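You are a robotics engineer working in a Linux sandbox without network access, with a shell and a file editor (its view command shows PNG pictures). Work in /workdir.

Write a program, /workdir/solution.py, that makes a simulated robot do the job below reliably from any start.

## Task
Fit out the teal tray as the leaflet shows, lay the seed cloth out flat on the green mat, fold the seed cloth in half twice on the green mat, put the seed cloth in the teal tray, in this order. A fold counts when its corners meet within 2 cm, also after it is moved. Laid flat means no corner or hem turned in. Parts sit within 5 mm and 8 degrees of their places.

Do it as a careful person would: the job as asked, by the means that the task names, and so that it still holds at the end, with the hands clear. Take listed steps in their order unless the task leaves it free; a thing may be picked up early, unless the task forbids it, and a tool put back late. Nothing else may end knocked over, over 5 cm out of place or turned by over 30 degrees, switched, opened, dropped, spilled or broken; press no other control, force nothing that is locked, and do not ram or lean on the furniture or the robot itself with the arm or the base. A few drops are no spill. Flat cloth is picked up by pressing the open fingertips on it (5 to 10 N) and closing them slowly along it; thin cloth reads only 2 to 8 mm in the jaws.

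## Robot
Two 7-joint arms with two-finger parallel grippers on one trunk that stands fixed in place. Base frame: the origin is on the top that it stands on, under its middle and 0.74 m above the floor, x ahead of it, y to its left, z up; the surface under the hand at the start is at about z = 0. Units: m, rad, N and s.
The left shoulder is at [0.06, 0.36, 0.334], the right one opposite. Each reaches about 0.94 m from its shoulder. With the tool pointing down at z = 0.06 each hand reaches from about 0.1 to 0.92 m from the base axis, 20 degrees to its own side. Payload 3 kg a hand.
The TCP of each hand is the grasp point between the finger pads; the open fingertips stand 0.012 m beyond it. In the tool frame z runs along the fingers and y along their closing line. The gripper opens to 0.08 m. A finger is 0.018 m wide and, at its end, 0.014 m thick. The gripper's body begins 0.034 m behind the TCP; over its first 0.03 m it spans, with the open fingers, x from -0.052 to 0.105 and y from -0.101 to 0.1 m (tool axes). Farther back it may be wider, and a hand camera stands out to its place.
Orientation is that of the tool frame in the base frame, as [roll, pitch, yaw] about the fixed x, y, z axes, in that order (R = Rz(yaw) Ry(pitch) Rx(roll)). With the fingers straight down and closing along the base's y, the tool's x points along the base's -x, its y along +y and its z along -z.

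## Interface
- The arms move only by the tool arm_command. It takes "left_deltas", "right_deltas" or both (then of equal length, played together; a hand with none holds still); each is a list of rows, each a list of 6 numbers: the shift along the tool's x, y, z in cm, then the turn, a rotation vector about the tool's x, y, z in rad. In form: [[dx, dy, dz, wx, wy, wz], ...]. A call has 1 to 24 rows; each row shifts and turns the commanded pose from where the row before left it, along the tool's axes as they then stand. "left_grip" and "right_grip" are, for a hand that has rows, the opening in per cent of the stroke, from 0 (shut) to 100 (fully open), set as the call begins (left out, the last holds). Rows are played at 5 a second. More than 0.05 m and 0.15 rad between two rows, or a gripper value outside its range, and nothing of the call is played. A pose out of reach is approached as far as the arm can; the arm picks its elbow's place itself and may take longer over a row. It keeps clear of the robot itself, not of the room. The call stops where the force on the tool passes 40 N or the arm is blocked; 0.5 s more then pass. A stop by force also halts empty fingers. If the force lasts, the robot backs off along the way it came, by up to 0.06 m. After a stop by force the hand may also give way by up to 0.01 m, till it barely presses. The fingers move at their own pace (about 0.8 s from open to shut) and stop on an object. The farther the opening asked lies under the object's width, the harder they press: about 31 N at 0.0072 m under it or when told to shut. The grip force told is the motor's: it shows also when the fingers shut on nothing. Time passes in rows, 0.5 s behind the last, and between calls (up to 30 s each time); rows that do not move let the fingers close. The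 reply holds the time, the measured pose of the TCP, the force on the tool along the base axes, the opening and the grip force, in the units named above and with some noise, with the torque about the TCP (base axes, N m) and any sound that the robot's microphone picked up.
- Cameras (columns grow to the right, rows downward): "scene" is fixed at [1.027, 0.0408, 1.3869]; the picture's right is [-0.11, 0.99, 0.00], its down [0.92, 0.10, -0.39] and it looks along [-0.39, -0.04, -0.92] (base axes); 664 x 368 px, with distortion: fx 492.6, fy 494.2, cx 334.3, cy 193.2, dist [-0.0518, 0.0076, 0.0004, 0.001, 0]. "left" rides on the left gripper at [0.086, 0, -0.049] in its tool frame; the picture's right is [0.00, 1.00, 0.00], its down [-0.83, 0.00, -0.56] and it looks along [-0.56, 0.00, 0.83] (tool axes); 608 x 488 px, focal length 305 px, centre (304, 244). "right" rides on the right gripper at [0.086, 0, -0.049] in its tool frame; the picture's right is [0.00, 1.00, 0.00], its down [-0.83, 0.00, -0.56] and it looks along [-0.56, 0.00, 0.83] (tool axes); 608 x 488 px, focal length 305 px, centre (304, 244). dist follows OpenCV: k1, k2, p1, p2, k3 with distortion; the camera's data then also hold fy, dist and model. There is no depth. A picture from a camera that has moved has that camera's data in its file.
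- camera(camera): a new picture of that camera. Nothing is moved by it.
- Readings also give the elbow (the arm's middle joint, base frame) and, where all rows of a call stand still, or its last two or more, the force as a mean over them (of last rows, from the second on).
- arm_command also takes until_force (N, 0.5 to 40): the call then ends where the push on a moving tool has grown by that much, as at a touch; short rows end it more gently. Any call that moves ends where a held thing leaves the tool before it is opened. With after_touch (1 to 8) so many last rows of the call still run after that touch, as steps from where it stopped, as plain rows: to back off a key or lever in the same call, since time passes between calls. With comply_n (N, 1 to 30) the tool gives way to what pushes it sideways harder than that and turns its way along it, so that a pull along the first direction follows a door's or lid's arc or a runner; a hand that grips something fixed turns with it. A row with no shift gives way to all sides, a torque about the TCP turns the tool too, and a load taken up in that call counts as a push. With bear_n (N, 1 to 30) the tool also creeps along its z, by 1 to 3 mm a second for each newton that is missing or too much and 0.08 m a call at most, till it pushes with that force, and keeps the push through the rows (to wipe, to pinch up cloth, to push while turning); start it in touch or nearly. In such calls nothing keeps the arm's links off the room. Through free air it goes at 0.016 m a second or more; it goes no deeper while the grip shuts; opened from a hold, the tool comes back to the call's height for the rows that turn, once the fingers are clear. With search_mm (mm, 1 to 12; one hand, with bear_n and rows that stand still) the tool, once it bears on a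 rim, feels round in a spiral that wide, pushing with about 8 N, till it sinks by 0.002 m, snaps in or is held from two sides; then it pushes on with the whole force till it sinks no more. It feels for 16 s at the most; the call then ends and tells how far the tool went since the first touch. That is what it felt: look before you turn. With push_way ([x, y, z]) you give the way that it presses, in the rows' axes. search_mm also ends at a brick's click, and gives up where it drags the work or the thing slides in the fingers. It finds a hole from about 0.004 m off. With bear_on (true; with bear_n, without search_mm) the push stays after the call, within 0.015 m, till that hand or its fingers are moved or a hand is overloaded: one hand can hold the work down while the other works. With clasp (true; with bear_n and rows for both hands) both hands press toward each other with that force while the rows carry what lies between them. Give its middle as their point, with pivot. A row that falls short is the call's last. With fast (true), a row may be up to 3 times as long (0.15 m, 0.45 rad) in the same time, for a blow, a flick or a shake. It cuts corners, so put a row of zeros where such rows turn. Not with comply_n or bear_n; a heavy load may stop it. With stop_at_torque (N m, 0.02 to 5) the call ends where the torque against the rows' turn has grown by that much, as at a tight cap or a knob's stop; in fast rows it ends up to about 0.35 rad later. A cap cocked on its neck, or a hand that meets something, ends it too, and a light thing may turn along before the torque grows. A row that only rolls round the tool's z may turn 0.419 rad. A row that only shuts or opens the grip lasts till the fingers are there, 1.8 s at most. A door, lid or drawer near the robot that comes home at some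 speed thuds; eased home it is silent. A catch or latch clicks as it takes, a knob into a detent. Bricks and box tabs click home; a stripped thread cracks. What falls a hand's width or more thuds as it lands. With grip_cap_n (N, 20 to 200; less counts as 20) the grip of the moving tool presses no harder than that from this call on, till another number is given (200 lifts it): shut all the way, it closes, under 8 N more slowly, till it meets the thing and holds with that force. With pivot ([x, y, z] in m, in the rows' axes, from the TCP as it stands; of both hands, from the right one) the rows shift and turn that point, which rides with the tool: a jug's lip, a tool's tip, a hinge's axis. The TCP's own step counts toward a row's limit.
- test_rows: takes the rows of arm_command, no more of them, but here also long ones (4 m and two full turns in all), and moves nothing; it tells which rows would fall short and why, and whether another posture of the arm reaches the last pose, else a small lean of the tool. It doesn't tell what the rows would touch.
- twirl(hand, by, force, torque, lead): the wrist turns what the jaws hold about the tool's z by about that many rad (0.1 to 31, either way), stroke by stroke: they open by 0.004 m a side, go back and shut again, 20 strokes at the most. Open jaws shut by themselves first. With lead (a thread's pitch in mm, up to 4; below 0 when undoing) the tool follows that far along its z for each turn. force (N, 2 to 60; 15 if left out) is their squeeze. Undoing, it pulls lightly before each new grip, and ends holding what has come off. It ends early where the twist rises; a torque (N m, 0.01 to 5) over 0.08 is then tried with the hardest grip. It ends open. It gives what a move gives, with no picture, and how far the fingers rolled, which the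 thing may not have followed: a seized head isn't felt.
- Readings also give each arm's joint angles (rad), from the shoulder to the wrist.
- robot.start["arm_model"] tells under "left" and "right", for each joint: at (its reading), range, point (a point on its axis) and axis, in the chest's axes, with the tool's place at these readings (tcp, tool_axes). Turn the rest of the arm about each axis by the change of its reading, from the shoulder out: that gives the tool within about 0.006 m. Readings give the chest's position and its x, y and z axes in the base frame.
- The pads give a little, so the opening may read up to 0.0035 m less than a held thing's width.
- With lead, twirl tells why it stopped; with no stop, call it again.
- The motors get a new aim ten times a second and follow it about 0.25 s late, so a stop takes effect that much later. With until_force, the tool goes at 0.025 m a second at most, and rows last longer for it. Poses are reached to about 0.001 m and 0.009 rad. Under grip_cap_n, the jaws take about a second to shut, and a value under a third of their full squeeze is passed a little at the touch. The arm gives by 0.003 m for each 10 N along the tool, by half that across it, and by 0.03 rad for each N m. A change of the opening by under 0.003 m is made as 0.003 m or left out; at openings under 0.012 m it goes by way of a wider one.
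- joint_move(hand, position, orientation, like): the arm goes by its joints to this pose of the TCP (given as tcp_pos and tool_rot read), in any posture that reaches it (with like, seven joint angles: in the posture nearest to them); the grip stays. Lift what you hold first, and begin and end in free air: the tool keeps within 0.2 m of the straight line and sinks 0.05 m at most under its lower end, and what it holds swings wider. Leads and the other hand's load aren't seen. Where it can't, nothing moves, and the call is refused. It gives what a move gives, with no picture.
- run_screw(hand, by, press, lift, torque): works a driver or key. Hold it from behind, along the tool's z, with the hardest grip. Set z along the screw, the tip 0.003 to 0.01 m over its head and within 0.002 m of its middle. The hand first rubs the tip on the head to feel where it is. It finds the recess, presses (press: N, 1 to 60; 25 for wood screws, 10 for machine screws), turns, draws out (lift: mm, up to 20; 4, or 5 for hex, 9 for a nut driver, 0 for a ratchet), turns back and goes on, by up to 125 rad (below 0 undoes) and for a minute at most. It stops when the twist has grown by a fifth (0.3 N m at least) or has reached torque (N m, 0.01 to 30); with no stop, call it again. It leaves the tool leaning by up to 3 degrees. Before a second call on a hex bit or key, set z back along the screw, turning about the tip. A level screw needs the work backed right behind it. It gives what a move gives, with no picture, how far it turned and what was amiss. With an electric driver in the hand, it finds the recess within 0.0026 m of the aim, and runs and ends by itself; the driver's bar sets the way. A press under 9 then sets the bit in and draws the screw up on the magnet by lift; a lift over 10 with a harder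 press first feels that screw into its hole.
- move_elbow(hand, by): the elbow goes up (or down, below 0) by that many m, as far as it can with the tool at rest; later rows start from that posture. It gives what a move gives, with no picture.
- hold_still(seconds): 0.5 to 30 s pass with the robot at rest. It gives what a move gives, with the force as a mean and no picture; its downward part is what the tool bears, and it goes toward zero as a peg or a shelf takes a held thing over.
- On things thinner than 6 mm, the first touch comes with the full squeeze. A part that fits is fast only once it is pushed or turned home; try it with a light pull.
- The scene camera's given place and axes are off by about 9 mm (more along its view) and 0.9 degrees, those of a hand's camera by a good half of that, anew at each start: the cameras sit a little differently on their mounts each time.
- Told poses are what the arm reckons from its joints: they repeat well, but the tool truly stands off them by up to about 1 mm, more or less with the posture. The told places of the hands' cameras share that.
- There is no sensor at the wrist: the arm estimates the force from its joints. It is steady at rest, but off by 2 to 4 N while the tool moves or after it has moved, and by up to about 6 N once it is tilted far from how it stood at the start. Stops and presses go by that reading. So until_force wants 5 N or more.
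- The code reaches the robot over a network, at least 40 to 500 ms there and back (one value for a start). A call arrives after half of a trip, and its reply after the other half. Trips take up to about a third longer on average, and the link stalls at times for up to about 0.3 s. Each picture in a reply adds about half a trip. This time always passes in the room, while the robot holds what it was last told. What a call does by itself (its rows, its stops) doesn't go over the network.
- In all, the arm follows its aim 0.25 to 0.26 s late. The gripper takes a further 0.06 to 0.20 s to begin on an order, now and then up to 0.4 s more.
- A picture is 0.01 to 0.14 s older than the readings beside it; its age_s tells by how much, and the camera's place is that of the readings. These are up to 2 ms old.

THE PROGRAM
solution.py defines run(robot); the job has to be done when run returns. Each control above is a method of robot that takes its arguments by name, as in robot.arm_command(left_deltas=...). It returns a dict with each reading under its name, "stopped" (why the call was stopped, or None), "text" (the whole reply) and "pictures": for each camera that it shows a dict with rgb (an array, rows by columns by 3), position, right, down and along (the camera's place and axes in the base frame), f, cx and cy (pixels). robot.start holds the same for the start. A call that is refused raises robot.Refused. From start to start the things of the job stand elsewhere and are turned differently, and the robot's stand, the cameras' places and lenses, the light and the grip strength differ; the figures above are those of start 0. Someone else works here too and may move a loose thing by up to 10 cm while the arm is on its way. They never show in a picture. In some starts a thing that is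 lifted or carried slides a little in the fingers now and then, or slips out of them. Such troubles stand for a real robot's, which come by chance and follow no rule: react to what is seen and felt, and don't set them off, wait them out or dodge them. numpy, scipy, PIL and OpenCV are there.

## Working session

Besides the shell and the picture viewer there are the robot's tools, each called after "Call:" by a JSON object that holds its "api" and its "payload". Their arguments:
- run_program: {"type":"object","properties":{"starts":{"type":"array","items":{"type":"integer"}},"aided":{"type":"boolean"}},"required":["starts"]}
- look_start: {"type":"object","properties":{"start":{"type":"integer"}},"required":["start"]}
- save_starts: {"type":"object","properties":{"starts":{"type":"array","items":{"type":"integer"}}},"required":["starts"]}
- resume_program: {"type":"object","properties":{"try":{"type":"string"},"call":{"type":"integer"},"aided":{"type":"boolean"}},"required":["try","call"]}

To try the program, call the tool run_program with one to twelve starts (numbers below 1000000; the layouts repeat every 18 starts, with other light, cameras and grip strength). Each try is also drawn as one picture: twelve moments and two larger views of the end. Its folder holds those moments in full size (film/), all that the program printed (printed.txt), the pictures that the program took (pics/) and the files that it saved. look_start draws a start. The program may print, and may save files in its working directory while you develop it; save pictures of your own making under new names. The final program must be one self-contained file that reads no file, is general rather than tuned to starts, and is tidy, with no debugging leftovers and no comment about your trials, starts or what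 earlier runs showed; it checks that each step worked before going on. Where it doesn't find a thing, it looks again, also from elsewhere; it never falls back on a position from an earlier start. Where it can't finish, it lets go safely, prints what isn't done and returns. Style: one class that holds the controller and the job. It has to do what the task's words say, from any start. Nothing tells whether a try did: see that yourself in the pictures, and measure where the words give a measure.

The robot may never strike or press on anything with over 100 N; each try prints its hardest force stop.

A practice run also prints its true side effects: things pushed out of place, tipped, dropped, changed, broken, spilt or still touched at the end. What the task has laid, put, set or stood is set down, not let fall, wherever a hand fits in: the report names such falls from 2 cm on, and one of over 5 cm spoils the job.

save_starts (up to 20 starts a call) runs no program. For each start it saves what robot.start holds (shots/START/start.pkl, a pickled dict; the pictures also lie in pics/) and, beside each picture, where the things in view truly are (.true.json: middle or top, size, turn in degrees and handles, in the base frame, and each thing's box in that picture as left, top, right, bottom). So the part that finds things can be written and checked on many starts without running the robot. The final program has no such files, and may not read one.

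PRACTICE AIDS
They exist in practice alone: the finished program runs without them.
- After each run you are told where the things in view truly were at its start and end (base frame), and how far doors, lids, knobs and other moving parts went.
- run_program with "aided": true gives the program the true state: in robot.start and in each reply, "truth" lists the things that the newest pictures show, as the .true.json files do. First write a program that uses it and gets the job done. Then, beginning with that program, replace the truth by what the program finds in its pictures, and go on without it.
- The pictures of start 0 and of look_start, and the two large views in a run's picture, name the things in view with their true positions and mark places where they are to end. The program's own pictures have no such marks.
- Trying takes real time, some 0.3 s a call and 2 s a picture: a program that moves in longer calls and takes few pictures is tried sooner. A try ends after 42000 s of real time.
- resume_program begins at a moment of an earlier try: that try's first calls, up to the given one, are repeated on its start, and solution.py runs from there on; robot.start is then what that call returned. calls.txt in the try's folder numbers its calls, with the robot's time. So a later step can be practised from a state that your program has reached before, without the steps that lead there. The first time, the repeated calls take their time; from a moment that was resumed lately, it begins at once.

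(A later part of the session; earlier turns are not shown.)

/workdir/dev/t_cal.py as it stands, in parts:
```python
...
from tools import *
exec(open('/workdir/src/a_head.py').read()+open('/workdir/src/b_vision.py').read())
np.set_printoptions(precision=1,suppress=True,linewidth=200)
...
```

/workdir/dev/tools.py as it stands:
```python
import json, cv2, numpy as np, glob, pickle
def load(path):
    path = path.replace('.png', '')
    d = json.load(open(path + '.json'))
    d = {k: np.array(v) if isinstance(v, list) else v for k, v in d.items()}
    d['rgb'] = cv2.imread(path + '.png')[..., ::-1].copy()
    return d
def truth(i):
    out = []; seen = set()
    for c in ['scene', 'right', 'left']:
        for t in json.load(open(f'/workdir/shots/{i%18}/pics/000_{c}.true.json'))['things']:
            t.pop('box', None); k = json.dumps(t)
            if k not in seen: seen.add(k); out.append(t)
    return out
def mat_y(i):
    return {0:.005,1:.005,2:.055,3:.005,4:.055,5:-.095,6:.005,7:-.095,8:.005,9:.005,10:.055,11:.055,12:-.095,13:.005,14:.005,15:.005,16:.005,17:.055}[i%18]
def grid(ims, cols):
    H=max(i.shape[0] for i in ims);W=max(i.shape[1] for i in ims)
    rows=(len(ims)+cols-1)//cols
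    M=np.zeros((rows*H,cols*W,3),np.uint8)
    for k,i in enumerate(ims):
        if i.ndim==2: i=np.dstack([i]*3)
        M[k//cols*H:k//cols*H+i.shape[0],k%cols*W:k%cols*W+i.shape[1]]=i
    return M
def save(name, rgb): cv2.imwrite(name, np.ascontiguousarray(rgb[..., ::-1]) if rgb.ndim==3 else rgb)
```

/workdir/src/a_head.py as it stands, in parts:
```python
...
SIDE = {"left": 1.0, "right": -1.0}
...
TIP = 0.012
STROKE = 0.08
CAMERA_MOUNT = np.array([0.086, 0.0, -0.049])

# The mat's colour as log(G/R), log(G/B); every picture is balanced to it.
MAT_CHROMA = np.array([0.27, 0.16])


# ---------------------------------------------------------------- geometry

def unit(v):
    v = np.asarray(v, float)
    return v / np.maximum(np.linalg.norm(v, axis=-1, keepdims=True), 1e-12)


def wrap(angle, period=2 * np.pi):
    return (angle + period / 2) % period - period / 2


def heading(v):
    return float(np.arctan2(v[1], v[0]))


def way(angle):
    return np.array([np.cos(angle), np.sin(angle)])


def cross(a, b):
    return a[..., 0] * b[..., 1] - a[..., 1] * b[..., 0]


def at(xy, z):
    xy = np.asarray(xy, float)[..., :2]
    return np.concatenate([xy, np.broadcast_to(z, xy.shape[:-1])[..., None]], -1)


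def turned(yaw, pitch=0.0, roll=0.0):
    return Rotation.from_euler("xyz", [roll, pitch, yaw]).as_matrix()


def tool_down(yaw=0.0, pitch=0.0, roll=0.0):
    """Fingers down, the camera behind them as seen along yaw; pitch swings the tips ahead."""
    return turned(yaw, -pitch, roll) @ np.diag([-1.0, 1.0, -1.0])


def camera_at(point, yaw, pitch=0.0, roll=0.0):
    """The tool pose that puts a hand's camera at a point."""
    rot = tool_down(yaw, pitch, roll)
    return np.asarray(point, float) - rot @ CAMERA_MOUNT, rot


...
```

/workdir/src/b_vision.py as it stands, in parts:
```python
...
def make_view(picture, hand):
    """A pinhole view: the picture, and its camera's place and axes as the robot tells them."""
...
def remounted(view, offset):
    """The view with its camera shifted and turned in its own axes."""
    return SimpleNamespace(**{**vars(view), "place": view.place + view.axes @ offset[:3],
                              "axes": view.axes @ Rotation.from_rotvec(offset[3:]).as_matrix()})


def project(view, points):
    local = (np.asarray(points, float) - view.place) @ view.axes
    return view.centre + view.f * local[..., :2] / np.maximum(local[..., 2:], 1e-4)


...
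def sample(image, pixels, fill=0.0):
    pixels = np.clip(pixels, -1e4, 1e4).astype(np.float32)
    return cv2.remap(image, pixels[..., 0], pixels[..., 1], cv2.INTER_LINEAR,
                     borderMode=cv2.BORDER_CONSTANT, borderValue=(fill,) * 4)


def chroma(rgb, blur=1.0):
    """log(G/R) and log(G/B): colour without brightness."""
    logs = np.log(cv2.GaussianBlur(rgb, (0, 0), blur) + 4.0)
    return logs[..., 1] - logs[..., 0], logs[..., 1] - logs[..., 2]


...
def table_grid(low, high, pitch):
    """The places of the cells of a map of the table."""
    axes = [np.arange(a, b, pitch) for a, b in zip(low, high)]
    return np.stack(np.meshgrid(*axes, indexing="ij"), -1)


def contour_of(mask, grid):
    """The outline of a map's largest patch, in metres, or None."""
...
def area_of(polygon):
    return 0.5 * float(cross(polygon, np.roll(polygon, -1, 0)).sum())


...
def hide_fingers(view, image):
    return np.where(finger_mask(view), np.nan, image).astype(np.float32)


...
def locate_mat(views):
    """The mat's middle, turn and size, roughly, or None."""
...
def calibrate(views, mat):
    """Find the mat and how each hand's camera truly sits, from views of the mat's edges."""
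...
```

```bash
cd /workdir; python3 - <<'EOF'
s=open('src/a_head.py').read()
s=s.replace('''def tool_down(yaw=0.0, pitch=0.0, roll=0.0):
    """Fingers down, the camera behind them as seen along yaw; pitch swings the tips ahead."""
    return turned(yaw, -pitch, roll) @ np.diag([-1.0, 1.0, -1.0])


def camera_at(point, yaw, pitch=0.0, roll=0.0):
    """The tool pose that puts a hand's camera at a point."""
    rot = tool_down(yaw, pitch, roll)
    return np.asarray(point, float) - rot @ CAMERA_MOUNT, rot
''','''def pose(xy, z, yaw, pitch=0.0, roll=0.0):
    """A hand's pose: fingers down, the camera behind them as seen along yaw.

    Pitch swings the fingertips ahead and roll swings them to the left. Yaw is not wrapped.
    """
    return np.array([xy[0], xy[1], z, yaw, pitch, roll], float)


def tool_axes(p):
    return turned(p[3], -p[4], p[5]) @ FLIP


def raised(p, by):
    return p + [0, 0, by, 0, 0, 0]


def camera_pose(xy, z, yaw, pitch=0.0, roll=0.0):
    """The pose that puts a hand's camera at a point."""
    p = pose(xy, z, yaw, pitch, roll)
    p[:3] -= tool_axes(p) @ CAMERA_MOUNT
    return p
''')
s=s.replace('''CAMERA_MOUNT = np.array([0.086, 0.0, -0.049])
''','''CAMERA_MOUNT = np.array([0.086, 0.0, -0.049])
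FLIP = np.diag([-1.0, 1.0, -1.0])
HAND_BOXES = (((-0.034, -0.101, -0.12), (0.034, 0.101, -0.034)),
              ((-0.052, -0.025, -0.12), (0.105, 0.025, -0.034)))
REACH = 0.79

# The things of the job (m).
CLOTH = 0.30
''')
open('src/a_head.py','w').write(s)
EOF
cat > src/d_cloth_vision.py <<'EOF'
# ---------------------------------------------------------------- the cloth

def pale_mask(rgb):
    """Cream cloth and paper, as against the grey table, the mat, wood and the tray."""
    red, blue = chroma(rgb, 1.0)
    bright = cv2.GaussianBlur(rgb, (0, 0), 1.0).min(-1) > 232
    return (bright | ((blue - red > 0.07) & (blue - red < 0.34))) & (red < 0.08)


def locate_leaflet(views, mat):
    """The leaflet's foot as a point, its outward normal and its half length, or None."""
    grid = table_grid(mat[:2] + [-0.36, -0.33], mat[:2] + [-0.06, 0.33], 0.003)
    maps = np.array([sample(hide_fingers(v, pale_mask(v.rgb)), project(v, at(grid, 0.0)), np.nan) for v in views])
    paper = (np.nan_to_num(maps, nan=1.0).min(0) > 0.5) & np.isfinite(maps).any(0)
    paper = cv2.morphologyEx(paper.astype(np.uint8), cv2.MORPH_OPEN, np.ones((2, 5))) > 0
    bare = np.isfinite(maps).any(0) & ~paper
    points = grid[:-4][paper[:-4] & bare[1:-3] & bare[2:-2] & bare[4:]]
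    best = None
    for angle in np.radians(np.arange(-35, 35.1, 0.5)):
        depth = points @ way(angle)
        levels = np.arange(0.1, 0.6, 0.002)
        votes = (np.abs(depth[:, None] - levels) < 0.003).sum(0)
        if best is None or votes.max() > best[0]:
            best = votes.max(), angle, levels[votes.argmax()] + 0.002
    if best[0] < 25:
        return None
    return SimpleNamespace(normal=way(best[1]), depth=best[2])


def cloth_outline(views, mat, leaflet):
    """The outline of the cloth on the table, anticlockwise in 2 mm steps, or None."""
    grid = table_grid(mat[:2] - [0.26, 0.32], mat[:2] + [0.22, 0.32], 0.001)
    on_mat = np.abs((grid - mat[:2]) @ turned(mat[2])[:2, :2]).max(-1) < mat[3] / 2 - 0.003
    maps = []
    for view in views:
        pixels = project(view, at(grid, 0.002))
        smooth = cv2.GaussianBlur(view.rgb, (0, 0), 0.7)
        redness = hide_fingers(view, (smooth[..., 0] + 4) / (smooth[..., 1] + 4))
        over_mat = np.clip((sample(redness, pixels, np.nan) - 0.80) / 0.24, 0, 1)
        over_table = sample(hide_fingers(view, pale_mask(view.rgb)), pixels, np.nan)
        maps.append(np.where(on_mat, over_mat, over_table))
    maps = np.array(maps)
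    cloth = (np.nan_to_num(maps, nan=1.0).min(0) > 0.5) & np.isfinite(maps).any(0)
    if leaflet is not None:
        cloth &= grid @ leaflet.normal > leaflet.depth + 0.004
    cloth = cv2.morphologyEx(cloth.astype(np.uint8), cv2.MORPH_CLOSE, np.ones((3, 3)))
    cloth = cv2.morphologyEx(cloth, cv2.MORPH_OPEN, np.ones((4, 4)), anchor=(1, 1))
    count, labels = cv2.connectedComponents(cloth)
    if count < 2:
        return None
    edge = contour_of(labels == 1 + np.bincount(labels[on_mat], minlength=count)[1:].argmax(), grid)
    if abs(area_of(edge)) < 0.004:
        return None
    edge = edge if area_of(edge) > 0 else edge[::-1]
    edge = np.mean([np.roll(edge, k, 0) for k in (-1, 0, 1)], 0)
    run = np.append(0, np.cumsum(np.linalg.norm(np.roll(edge, -1, 0) - edge, axis=1)))
    steps = np.linspace(0, run[-1], round(run[-1] / 0.002), endpoint=False)
    return np.column_stack([np.interp(steps, run, np.append(edge[:, k], edge[0, k])) for k in (0, 1)])


def inner_angles(edge, span):
    ahead, behind = np.roll(edge, -span, 0) - edge, np.roll(edge, span, 0) - edge
    return np.degrees(np.arctan2(cross(ahead, behind), (ahead * behind).sum(1)) % (2 * np.pi))


def cloth_tips(edge):
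    """The outline's pointed places, each with how much it looks like a free corner of the cloth."""
    fine, coarse = inner_angles(edge, 8), inner_angles(edge, 17)
    mean = 0.6 * fine + 0.4 * coarse
    lowest = np.min([np.roll(mean, k) for k in range(-9, 10)], 0)
    tips = []
    for k in np.flatnonzero((mean <= lowest) & (mean < 155)):
        inward = unit(unit(edge[(k + 14) % len(edge)] - edge[k]) + unit(edge[k - 14] - edge[k]))
        square = np.exp(-((fine[k] - 96) / 16) ** 2 - ((coarse[k] - 92) / 13) ** 2)
        sharp = 0.45 / (1 + np.exp((min(fine[k], coarse[k]) - 100) / 8))
        tips.append(SimpleNamespace(index=k, point=edge[k], inward=inward, angle=mean[k],
                                    corner=max(square, sharp, 0.03)))
    return tips


def hem_between(edge, a, b):
    """How far the outline strays from the straight line between two of its tips."""
    if (b.index - a.index) % len(edge) > len(edge) / 2:
        a, b = b, a
    part = np.roll(edge, -a.index, 0)[:(b.index - a.index) % len(edge) + 1]
    return np.abs(cross(unit(b.point - a.point), part - a.point)).max()


EOF
cat > src/e_class.py <<'EOF'
# ---------------------------------------------------------------- room for the hands

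def hand_points(p):
    """Points on the hand's body and camera at a pose."""
    local = [np.array(list(product(*(np.linspace(a, b, n) for a, b, n in zip(low, high, counts)))))
             for (low, high), counts in zip(HAND_BOXES, ((3, 9, 3), (7, 3, 3)))]
    return p[:3] + np.vstack(local) @ tool_axes(p).T


def shoulder(hand):
    return np.array([0.06, 0.36 * SIDE[hand]])


def in_reach(hand, p, margin=0.3):
    """Whether the wrist gets to a pose, and the last joint is in range there."""
    arm = p[:2] - 0.3 * tool_axes(p)[:2, 2] - shoulder(hand)
    twist = SIDE[hand] * (p[3] - heading(arm))
    return 0.27 < np.linalg.norm(arm) < REACH and -3.64 + margin < twist < 2.07 - margin


def gap_between(left, right):
    """Roughly the least room between the two hands and forearms."""
    hands, arms = [], []
    for hand, p in zip(HANDS, (left, right)):
        hands.append(hand_points(p))
        wrist = p[:3] - 0.31 * tool_axes(p)[:, 2]
        back = shoulder(hand) - wrist[:2]
        rise = np.interp(np.linalg.norm(back), (0.35, 0.6, 0.8), (1.3, 0.6, 0.15))
        forearm = [wrist + at(unit(back) * d, rise * max(d - 0.09, 0.0)) for d in np.linspace(0, 0.33, 12)]
        arms.append(np.vstack([np.linspace(p[:3] - 0.13 * tool_axes(p)[:, 2], wrist, 7), forearm]))

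    def least(a, b):
        return np.linalg.norm(a[:, None] - b, axis=-1).min()

    return min(least(*hands) - 0.005, least(*arms) - 0.115,
               least(hands[0], arms[1]) - 0.06, least(hands[1], arms[0]) - 0.06)


class Trouble(Exception):
    """A step of the job did not work."""


class SproutingTrayJob:
    """The controller and the job."""

    def __init__(self, robot):
        self.robot = robot
        self.state = robot.start
        self.aim = {hand: np.zeros(6) for hand in HANDS}
        self.aim = {hand: self.measured(hand) for hand in HANDS}
        self.gains = {hand: np.ones(3, np.float32) for hand in HANDS}
        self.mounts = {hand: np.zeros(6) for hand in HANDS}
        self.mat = self.leaflet = self.tray = None

    # ------------------------------------------------------------ motion

    def measured(self, hand):
        axes = Rotation.from_euler("xyz", self.state[hand + "_tool_rot"]).as_matrix()
        roll, pitch, yaw = Rotation.from_matrix(axes @ FLIP).as_euler("xyz")
        p = self.state[hand + "_tcp_pos"]
        return pose(p, p[2], self.aim[hand][3] + wrap(yaw - self.aim[hand][3]), -pitch, roll)

    def width(self, hand):
        return self.state[hand + "_gripper_width"]

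    def force(self, hand):
        return np.array(self.state.get(hand + "_mean force", self.state[hand + "_force"]))

    def move(self, paths, step=0.045, opening=None, rest=0, **options):
        """Move hands together through their poses; returns why they were stopped, if they were."""
        paths = {hand: np.vstack([self.aim[hand], path]) for hand, path in paths.items()}
        poses = {hand: [path[0]] for hand, path in paths.items()}
        for leg in range(1, len(next(iter(paths.values())))):
            spans = [path[leg] - path[leg - 1] for path in paths.values()]
            count = max(max(np.linalg.norm(s[:3]) / step, np.hypot(s[3], np.hypot(s[4], s[5])) / 0.125) for s in spans)
            for hand, path in paths.items():
                poses[hand] += list(np.linspace(path[leg - 1], path[leg], max(1, int(np.ceil(count))) + 1)[1:])
        rows = {hand: [self.row(a, b) for a, b in zip(line, line[1:])] + [[0.0] * 6] * rest
                for hand, line in poses.items()}
        if opening is not None:
            options.update({hand + "_grip": float(np.clip(100 * opening / STROKE, 0, 100)) for hand in paths})
        for first in range(0, len(next(iter(rows.values()))), 24):
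            self.state = self.robot.arm_command(**{hand + "_deltas": line[first:first + 24]
                                                   for hand, line in rows.items()}, **options)
            for hand, line in poses.items():
                self.aim[hand] = line[min(first + 24, len(line) - 1)]
                reached = self.measured(hand)
                if self.state["stopped"] or "bear_n" in options or np.linalg.norm((reached - self.aim[hand])[:3]) > 0.008:
                    self.aim[hand] = reached
            if self.state["stopped"]:
                break
        return self.state["stopped"]

    @staticmethod
    def row(start, end):
        axes = tool_axes(start)
        turn = Rotation.from_matrix(axes.T @ tool_axes(end)).as_rotvec()
        return [float(v) for v in (*(100 * (end - start)[:3] @ axes), *turn)]

    def stay(self, hands, rows=1, **options):
        return self.move({hand: self.aim[hand] for hand in hands}, rest=rows - 1, **options)

    def look(self, hand):
        view = make_view(self.robot.camera(camera=hand)["pictures"][hand], hand)
        view.rgb = np.where(view.rgb.min(-1, keepdims=True) > 250, view.rgb, view.rgb * self.gains[hand])
        return remounted(view, self.mounts[hand])

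    def room_at(self, p):
        """The least room between a hand's body and the things that stand high enough to be hit."""
        points = hand_points(p)
        room = points[:, 1].min() - (self.mat[1] - 0.65)
        if self.leaflet is not None:
            ahead = points[:, :2] @ self.leaflet.normal - self.leaflet.depth + 0.48 * points[:, 2]
            beside = np.abs(points[:, 1] - self.mat[1]) - 0.28
            room = min(room, np.max([0.9 * ahead, beside, points[:, 2] - 0.27], 0).min())
        return room

    # ------------------------------------------------------------ finding the way about

    def survey(self):
        """Find the mat, and calibrate both cameras on its edges."""
        self.move({hand: camera_pose((0.44, 0.24 * SIDE[hand]), 0.40, 0.0, -0.3) for hand in HANDS}, opening=STROKE)
        views = [self.look(hand) for hand in HANDS]
        mat = locate_mat(views)
        if mat is None:
            raise Trouble("the green mat was not found")
        for ahead, aside, z, yaw in ((0.0, 0.26, 0.27, 1.57), (0.15, 0.2, 0.32, 2.6)):
            self.move({hand: camera_pose(mat[:2] + [ahead, aside * SIDE[hand]], z, -yaw * SIDE[hand], -0.1)
                       for hand in HANDS})
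            views += [self.look(hand) for hand in HANDS]
        self.gains, self.mounts, self.mat, share = calibrate(views, mat)

EOF
cat > src/g_cloth.py <<'EOF'
    # ------------------------------------------------------------ the cloth

    def watch_poses(self):
        return {hand: camera_pose(self.mat[:2] + [0.0, 0.2 * SIDE[hand]], 0.41, -SIDE[hand] * np.pi / 2, -0.05)
                for hand in HANDS}

    def see_cloth(self):
        self.move(self.watch_poses(), opening=STROKE)
        views = [self.look(hand) for hand in HANDS]
        self.leaflet = locate_leaflet(views, self.mat) or self.leaflet
        edge = cloth_outline(views, self.mat, self.leaflet)
        if edge is None:
            raise Trouble("the cloth was not found")
        return edge

    def pinch_poses(self, hand, tip):
        """The poses in which a hand can pinch a tip of the cloth, each with a cost."""
        point = tip.point + 0.02 * tip.inward
        options = []
        for eighth in range(-12, 13):
            p = pose(point, TIP + 0.002, heading(tip.inward) + eighth * np.pi / 4)
            if in_reach(hand, p) and self.room_at(p) > 0.008:
                options.append(((0.0, 0.3, 0.5, 0.4, 0.15, 0.4, 0.5, 0.3)[eighth % 8], p))
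        return options

    def plan_pair(self, a, b):
        """The cheapest way for both hands to pinch two tips, as (cost, poses), or None."""
        plans = []
        for on_left, on_right in ((a, b), (b, a)):
            swing = wrap(np.pi / 2 - heading(on_left.point - on_right.point))
            if abs(swing) > 2.2:
                continue
            for (cost_l, left), (cost_r, right) in product(self.pinch_poses("left", on_left),
                                                           self.pinch_poses("right", on_right)):
                gap = gap_between(left, right)
                twist = sum(max(0.0, abs(p[3] + swing + SIDE[hand] * np.pi / 2) - 1.2)
                            for hand, p in zip(HANDS, (left, right)))
                if gap > 0.01:
                    plans.append((cost_l + cost_r + twist + 0.1 * abs(swing) + 10 * max(0.0, 0.05 - gap),
                                  {"left": left, "right": right}))
        return min(plans, key=lambda plan: plan[0], default=None)

    def pinch(self, poses, opening=0.045):
        """Press the open fingertips on the cloth and close them; returns the hands that hold some."""
        self.move({hand: [raised(p, 0.16), raised(p, 0.006)] for hand, p in poses.items()}, opening=opening)
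        self.move(poses)
        self.stay(poses, 3, bear_n=7)
        self.stay(poses, 1, opening=0.0, bear_n=7)
        LOG('pinch', self)
        self.move({hand: raised(self.aim[hand], 0.04) for hand in poses}, opening=0.0)
        LOG('lifted', self)
        return [hand for hand in poses if self.width(hand) > 0.0008]

    def let_go(self, hands):
        self.stay(hands, 1, opening=0.045)
        self.move({hand: raised(self.aim[hand], 0.09) for hand in hands})

    def drag_out(self, hand):
        """Let the cloth hang from one hand, and trail it across the mat."""
        side, mat = SIDE[hand], self.mat[:2]
        other = "right" if hand == "left" else "left"
        yaw = -side * 2.3
        self.move({other: pose(mat + [0.0, -0.36 * side], 0.3, side * np.pi / 2),
                   hand: pose(mat + [-0.05, 0.0], 0.3, yaw)})
        self.move({hand: [pose(mat + [-0.13, -0.10 * side], 0.45, yaw), pose(mat + [0.02, 0.02 * side], 0.27, yaw),
                          pose(mat + [0.11, 0.10 * side], 0.12, yaw), pose(mat + [0.16, 0.14 * side], 0.02, yaw)]})
        self.let_go([hand])

    def spread_out(self):
        """Let the cloth hang taut between both hands, and trail it across the mat."""
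        left, right = self.aim["left"], self.aim["right"]
        middle, span = (left[:2] + right[:2]) / 2, np.linalg.norm(left[:2] - right[:2])
        start = heading(left - right)
        swing = wrap(np.pi / 2 - start)
        yaws = {hand: -SIDE[hand] * np.pi / 2 + np.clip(self.aim[hand][3] + swing + SIDE[hand] * np.pi / 2, -1.2, 1.2)
                for hand in HANDS}
        top = self.mat[:2] + [-0.13, 0.0]
        self.move({hand: [pose(middle + k * (top - middle) + SIDE[hand] * span / 2 * way(start + k * swing),
                               0.05 + 0.31 * k ** 0.6, self.aim[hand][3] + k * (yaws[hand] - self.aim[hand][3]))
                          for k in (0.05, 0.25, 0.5, 0.75, 1.0)] for hand in HANDS})
        LOG('up', self)
        self.move({hand: pose(top + [0.0, SIDE[hand] * 0.215], 0.36, yaws[hand]) for hand in HANDS},
                  step=0.01, until_force=6)
        LOG('stretched', self)
        span = self.aim["left"][1] - self.aim["right"][1] - 0.008
        self.move({hand: [pose(self.mat[:2] + [ahead, SIDE[hand] * span / 2], z, yaws[hand])
                          for ahead, z in ((-0.16, 0.34), (-0.07, 0.27), (0.04, 0.16), (0.12, 0.05), (0.15, 0.02))]
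                   for hand in HANDS}, step=0.035)
        LOG('laid', self)
        self.let_go(HANDS)
        return span

    def choose_pair(self, edge, held):
        tips = cloth_tips(edge)
        plans = []
        for a, b in combinations(tips, 2):
            span = np.linalg.norm(a.point - b.point)
            if not 0.15 < span < 0.37:
                continue
            straight = hem_between(edge, a, b) < 0.012
            adjacent = np.exp(-((span - CLOTH) / 0.025) ** 2)
            score = (max(a.corner, b.corner) * (1 + 0.4 * straight) + 2 * a.corner * b.corner * adjacent
                     + 0.6 * adjacent * straight + min(span, 0.27) * 2
                     + sum(0.002 * (150 - max(t.angle, 90)) for t in (a, b))
                     - sum(0.25 for t in (a, b) for p in held if np.linalg.norm(t.point - p) < 0.06))
            plans.append((score, a, b))
        best = None
        for score, a, b in sorted(plans, key=lambda plan: -plan[0])[:6]:
            plan = self.plan_pair(a, b)
            if plan and (best is None or score - 0.3 * plan[0] > best[0]):
                best = score - 0.3 * plan[0], plan[1]
        return best and best[1]

    def lay_flat(self):
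        held = []
        for attempt in range(5):
            edge = self.see_cloth()
            area = area_of(edge) / CLOTH ** 2
            poses = self.choose_pair(edge, held) if area > 0.25 else None
            if poses is None:
                tips = cloth_tips(edge)
                middle = edge.mean(0)
                options = [(cost - 10 * np.linalg.norm(t.point - middle) - 5 * t.point[0] + 0.01 * t.angle
                            + 0.1 * abs(p[3] + SIDE[hand] * 2.3) - SIDE[hand] * -self.mat[1], hand, p)
                           for t in tips for hand in HANDS for cost, p in self.pinch_poses(hand, t)]
                _, hand, p = min(options, key=lambda o: o[0])
                poses = {hand: p}
            SHOW(self, edge, poses)
            if area > 0.97 and attempt > 0:
                break
            if len(poses) == 1:
                other = "right" if "left" in poses else "left"
                self.move({other: pose(self.mat[:2] + [0.0, 0.36 * SIDE[other]], 0.3, -SIDE[other] * np.pi / 2)})
            holding = self.pinch(poses)
            if len(holding) == 2:
                self.spread_out()
            elif holding:
                self.drag_out(holding[0])
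            held = [self.aim[hand][:2] for hand in holding]
        else:
            SHOW(self, self.see_cloth(), {})

EOF
cat > dev/dbg.py <<'EOF'

import pickle, time
_T0 = time.time()
_N = [0]
def LOG(tag, job, hands=HANDS):
    s = job.state
    print('%6.1f %-9s' % (s['time'], tag), *['%s %s F%s w%.1f g%.0f |' % (h[0], np.round(np.array(s[h + '_tcp_pos']) * 1000).astype(int), np.round(job.force(h)).astype(int), job.width(h) * 1000, s[h + '_grasp_force']) for h in hands], (s['stopped'] or '')[:110], 'rt%d' % (time.time() - _T0), file=open('log.txt', 'a'))
def NOTE(*a):
    print(*a, file=open('log.txt', 'a'))
_look = SproutingTrayJob.look
def look(self, hand):
    cam = self.robot.camera
    class R:
        def camera(_, camera):
            r = cam(camera=camera); self._truth = r.get('truth'); return r
    robot, self.robot = self.robot, R()
    try: v = _look(self, hand)
    finally: self.robot = robot
    self._views = getattr(self, '_views', [])[-3:] + [v]
    return v
SproutingTrayJob.look = look
def TRUE(job, name='seed cloth'):
    return [t for t in (getattr(job, '_truth', None) or []) if t['name'] == name]
def SHOW(job, edge, poses={}, text=''):
    _N[0] += 1
    lo = job.mat[:2] - [0.23, 0.25]
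    grid = table_grid(lo, job.mat[:2] + [0.23, 0.25], 0.001)
    a, b = [sample(v.rgb, project(v, at(grid, 0.002))) for v in job._views[-2:]]
    im = np.clip(np.where(grid[..., 1:] > job.mat[1], a, b), 0, 255).astype(np.uint8)
    px = lambda p: (int(round((p[1] - lo[1]) * 1000)), int(round((p[0] - lo[0]) * 1000)))
    if edge is not None:
        for p in edge[::2]: cv2.circle(im, px(p), 0, (0, 0, 255), -1)
        for t in cloth_tips(edge):
            cv2.putText(im, '%d %.1f' % (t.angle, t.corner), px(t.point), 0, 0.4, (0, 0, 160), 1)
        text += ' area %.2f' % (area_of(edge) / CLOTH ** 2)
    for h, p in poses.items():
        d = tool_axes(p)[:2, 1] * 0.022
        cv2.line(im, px(p[:2] - d), px(p[:2] + d), (255, 0, 0) if h == 'left' else (255, 0, 255), 2)
        cv2.line(im, px(p[:2]), px(p[:2] + tool_axes(p)[:2, 0] * 0.05), (255, 0, 0) if h == 'left' else (255, 0, 255), 1)
    tr = TRUE(job)
    for t in tr:
        for k, c in enumerate(t['own_corners']): cv2.circle(im, px(c), 4, (255, 120, 0), 2)
        text += ' open %.2f' % t['lies_open']
        NOTE('   corners', np.round(np.array(t['own_corners']) * 1000).astype(int).tolist(), t['lies_open'], t['top_z'])
    cv2.putText(im, '%d %s' % (_N[0], text), (3, 14), 0, 0.5, (255, 0, 0), 1)
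    cv2.imwrite('show_%02d.png' % _N[0], im[..., ::-1])
    pickle.dump(dict(edge=edge, truth=tr, mat=job.mat, leaflet=job.leaflet, gains=job.gains, mounts=job.mounts, tray=job.tray, poses=poses, aim=job.aim), open('show_%02d.pkl' % _N[0], 'wb'))
    NOTE('show', _N[0], text)
EOF
cat > dev/r_flat.py <<'EOF'

def run(robot):
    job = SproutingTrayJob(robot)
    job.survey()
    job.lay_flat()
EOF
cat > dev/build.sh <<'EOF'
#!/bin/bash
cd /workdir; cat src/*.py dev/dbg.py dev/$1.py > solution.py; python3 -m py_compile solution.py; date
EOF
chmod +x dev/build.sh; dev/build.sh r_flat
cat > dev/t_cl.py <<'EOF'
import sys,time,os; sys.path.insert(0,'/workdir/dev')
from tools import *
exec(open('/workdir/solution.py').read())
cal=pickle.load(open('/workdir/dev/cal006.pkl','rb'))
os.chdir('/tmp')
ims=[]
for i in cal:
    g,mo,mat=cal[i]
    job=SproutingTrayJob(SimpleNamespace(start=pickle.load(open(f'/workdir/shots/{i}/start.pkl','rb'))))
    job.mat=mat; V=[]
    for h,f in (('left','013_left'),('right','014_right')):
        v=make_view(load(f'/workdir/runs/006_start{i}/pics/{f}'),h); v.rgb*=g[h]; V.append(remounted(v,mo[h]))
    job._views=V
    t=time.time()
    job.leaflet=locate_leaflet(V,mat)
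    e=cloth_outline(V,mat,job.leaflet)
    lf=[t for t in truth(i) if t['name']=='leaflet']
    print(i,job.leaflet and (np.degrees(heading(job.leaflet.normal)),job.leaflet.depth), [(t['yaw']-90, way(np.radians(t['yaw']-90))@t['centre'][:2]+0.0965) for t in lf],time.time()-t)
    SHOW(job,e); ims.append(cv2.imread('show_%02d.png'%_N[0]))
cv2.imwrite('/workdir/v/a.png',cv2.resize(grid(ims,4),None,fx=0.8,fy=0.8))
EOF
sed -i 's/^def grid(/def tile(/' dev/tools.py; sed -i 's/grid(ims/tile(ims/' dev/t_cl.py; python3 dev/t_cl.py
```

```text
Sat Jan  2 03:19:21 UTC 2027Traceback (most recent call last):
  File "/workdir/dev/t_cl.py", line 12, in <module>
    v=make_view(load(f'/workdir/runs/006_start{i}/pics/{f}'),h); v.rgb*=g[h]; V.append(remounted(v,mo[h]))
                ~~~~^^^^^^^^^^^^^^^^^^^^^^^^^^^^^^^^^^^^^^^^
  File "/workdir/dev/tools.py", line 4, in load
    d = json.load(open(path + '.json'))
                  ~~~~^^^^^^^^^^^^^^^^
FileNotFoundError: [Errno 2] No such file or directory: '/workdir/runs/006_start0/pics/013_left.json'
```

View /workdir/v/a.png

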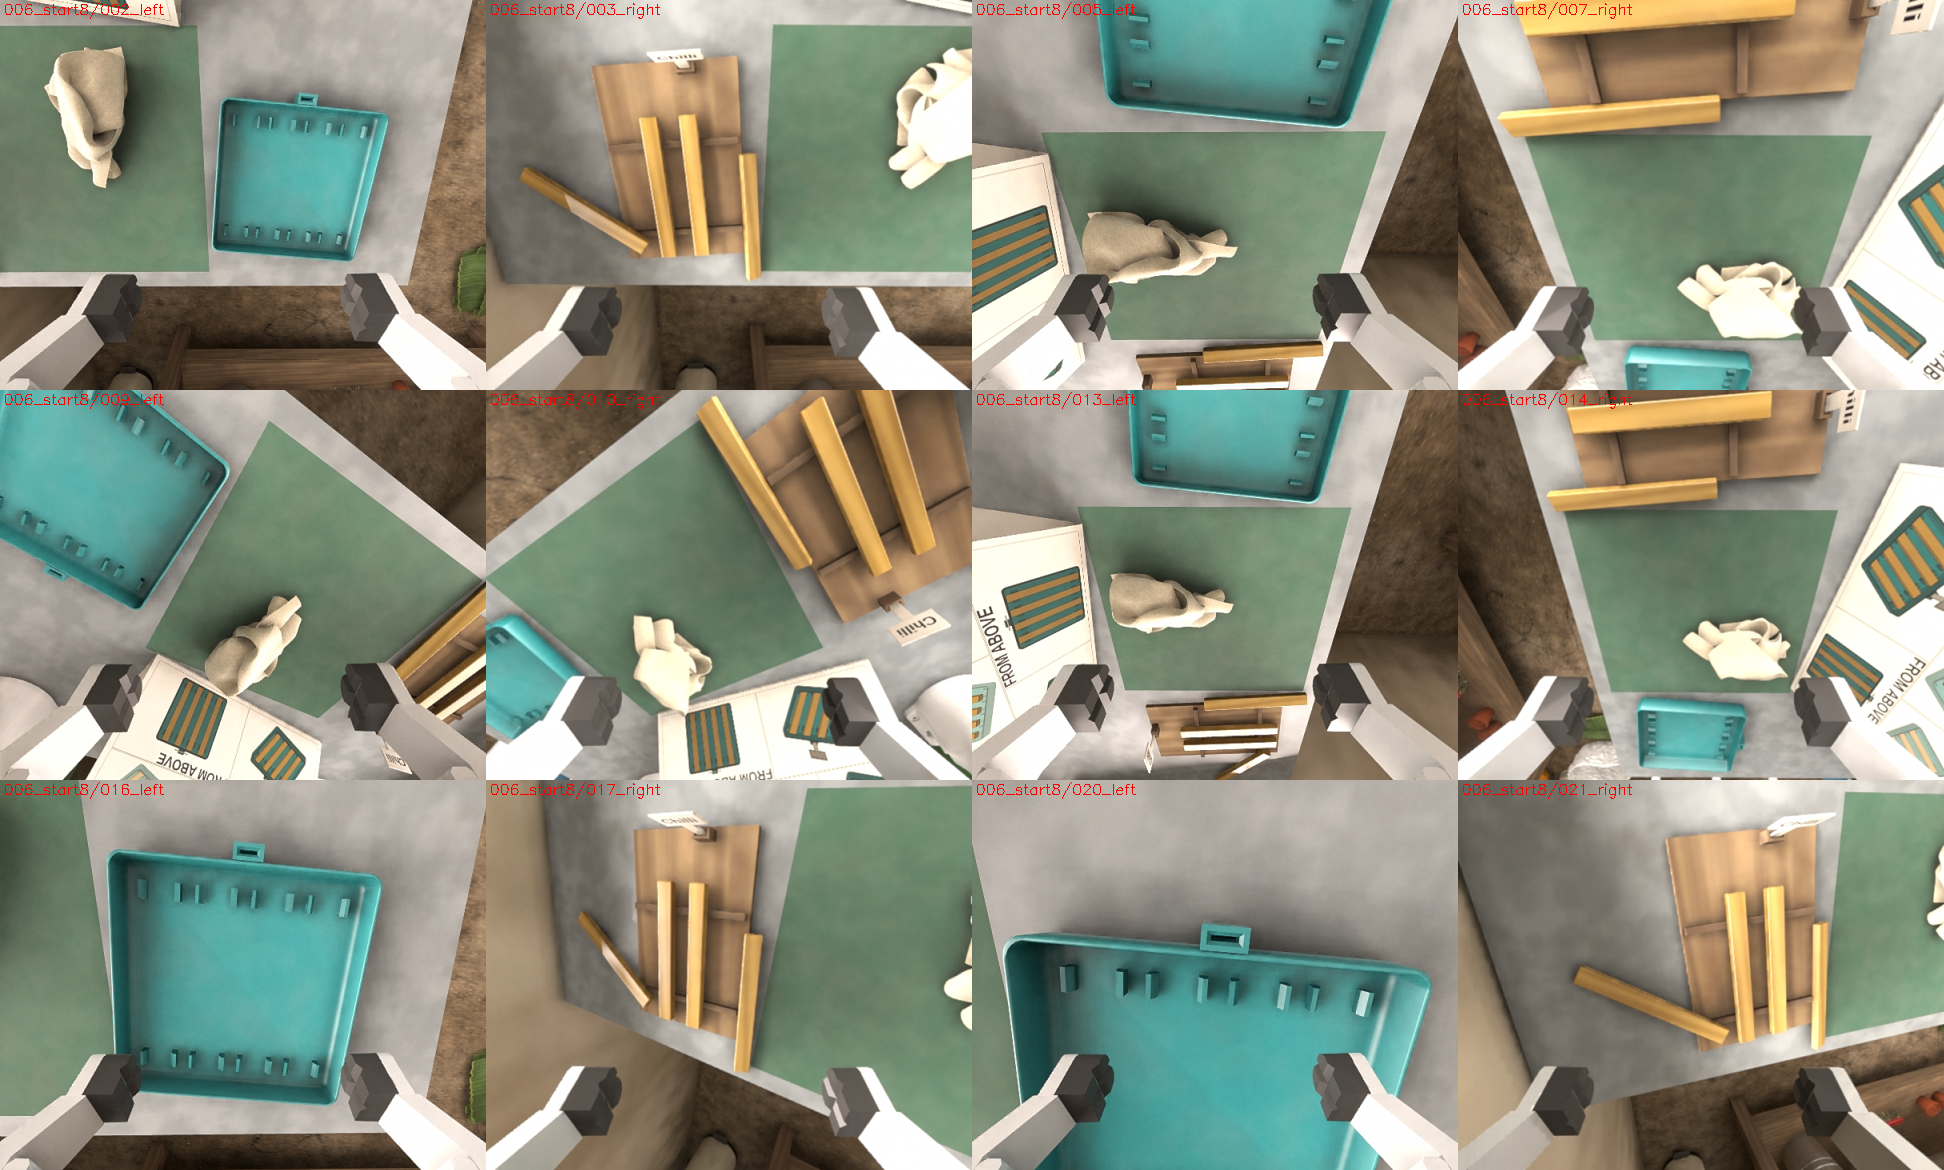

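```bash
cd /workdir; cat >> dev/tools.py <<'EOF'
def pics(run, cam=''):
    return sorted((f for f in glob.glob(f'/workdir/runs/{run}/pics/*{cam}.png') if '/000_' not in f), key=lambda f: int(f.split('/')[-1].split('_')[0]))
EOF
sed -i "s|load(f'/workdir/runs/006_start{i}/pics/{f}')|load(pics(f'006_start{i}',h)[3])|" dev/t_cl.py; rm v/a.png; python3 dev/t_cl.py
```

```text
0 (np.float64(-14.0), np.float64(0.28400000000000014)) [(-13.0, np.float64(0.2856744172389261))] 0.13107609748840332
1 (np.float64(9.0), np.float64(0.27600000000000013)) [] 0.11234259605407715
3 (np.float64(1.5000000000000002), np.float64(0.29400000000000015)) [] 0.1104276180267334
4 (np.float64(-6.000000000000001), np.float64(0.2600000000000001)) [] 0.10742950439453125
5 (np.float64(4.5), np.float64(0.27000000000000013)) [] 0.11484885215759277
6 None [] 0.10653162002563477
7 None [(0.0, np.float64(0.2915))] 0.11751151084899902
8 (np.float64(-10.5), np.float64(0.28600000000000014)) [(-9.0, np.float64(0.2933720385224919))] 0.11052203178405762
9 (np.float64(0.0), np.float64(0.2580000000000001)) [(1.0, np.float64(0.2592482930268071))] 0.11114668846130371
10 (np.float64(-2.5), np.float64(0.27600000000000013)) [] 0.1116492748260498
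12 (np.float64(-6.5), np.float64(0.31000000000000016)) [(-7.0, np.float64(0.31330849373083247))] 0.11312222480773926
17 (np.float64(8.5), np.float64(0.24000000000000013)) [(-6.0, np.float64(0.27787934503874145))] 0.10799956321716309
```

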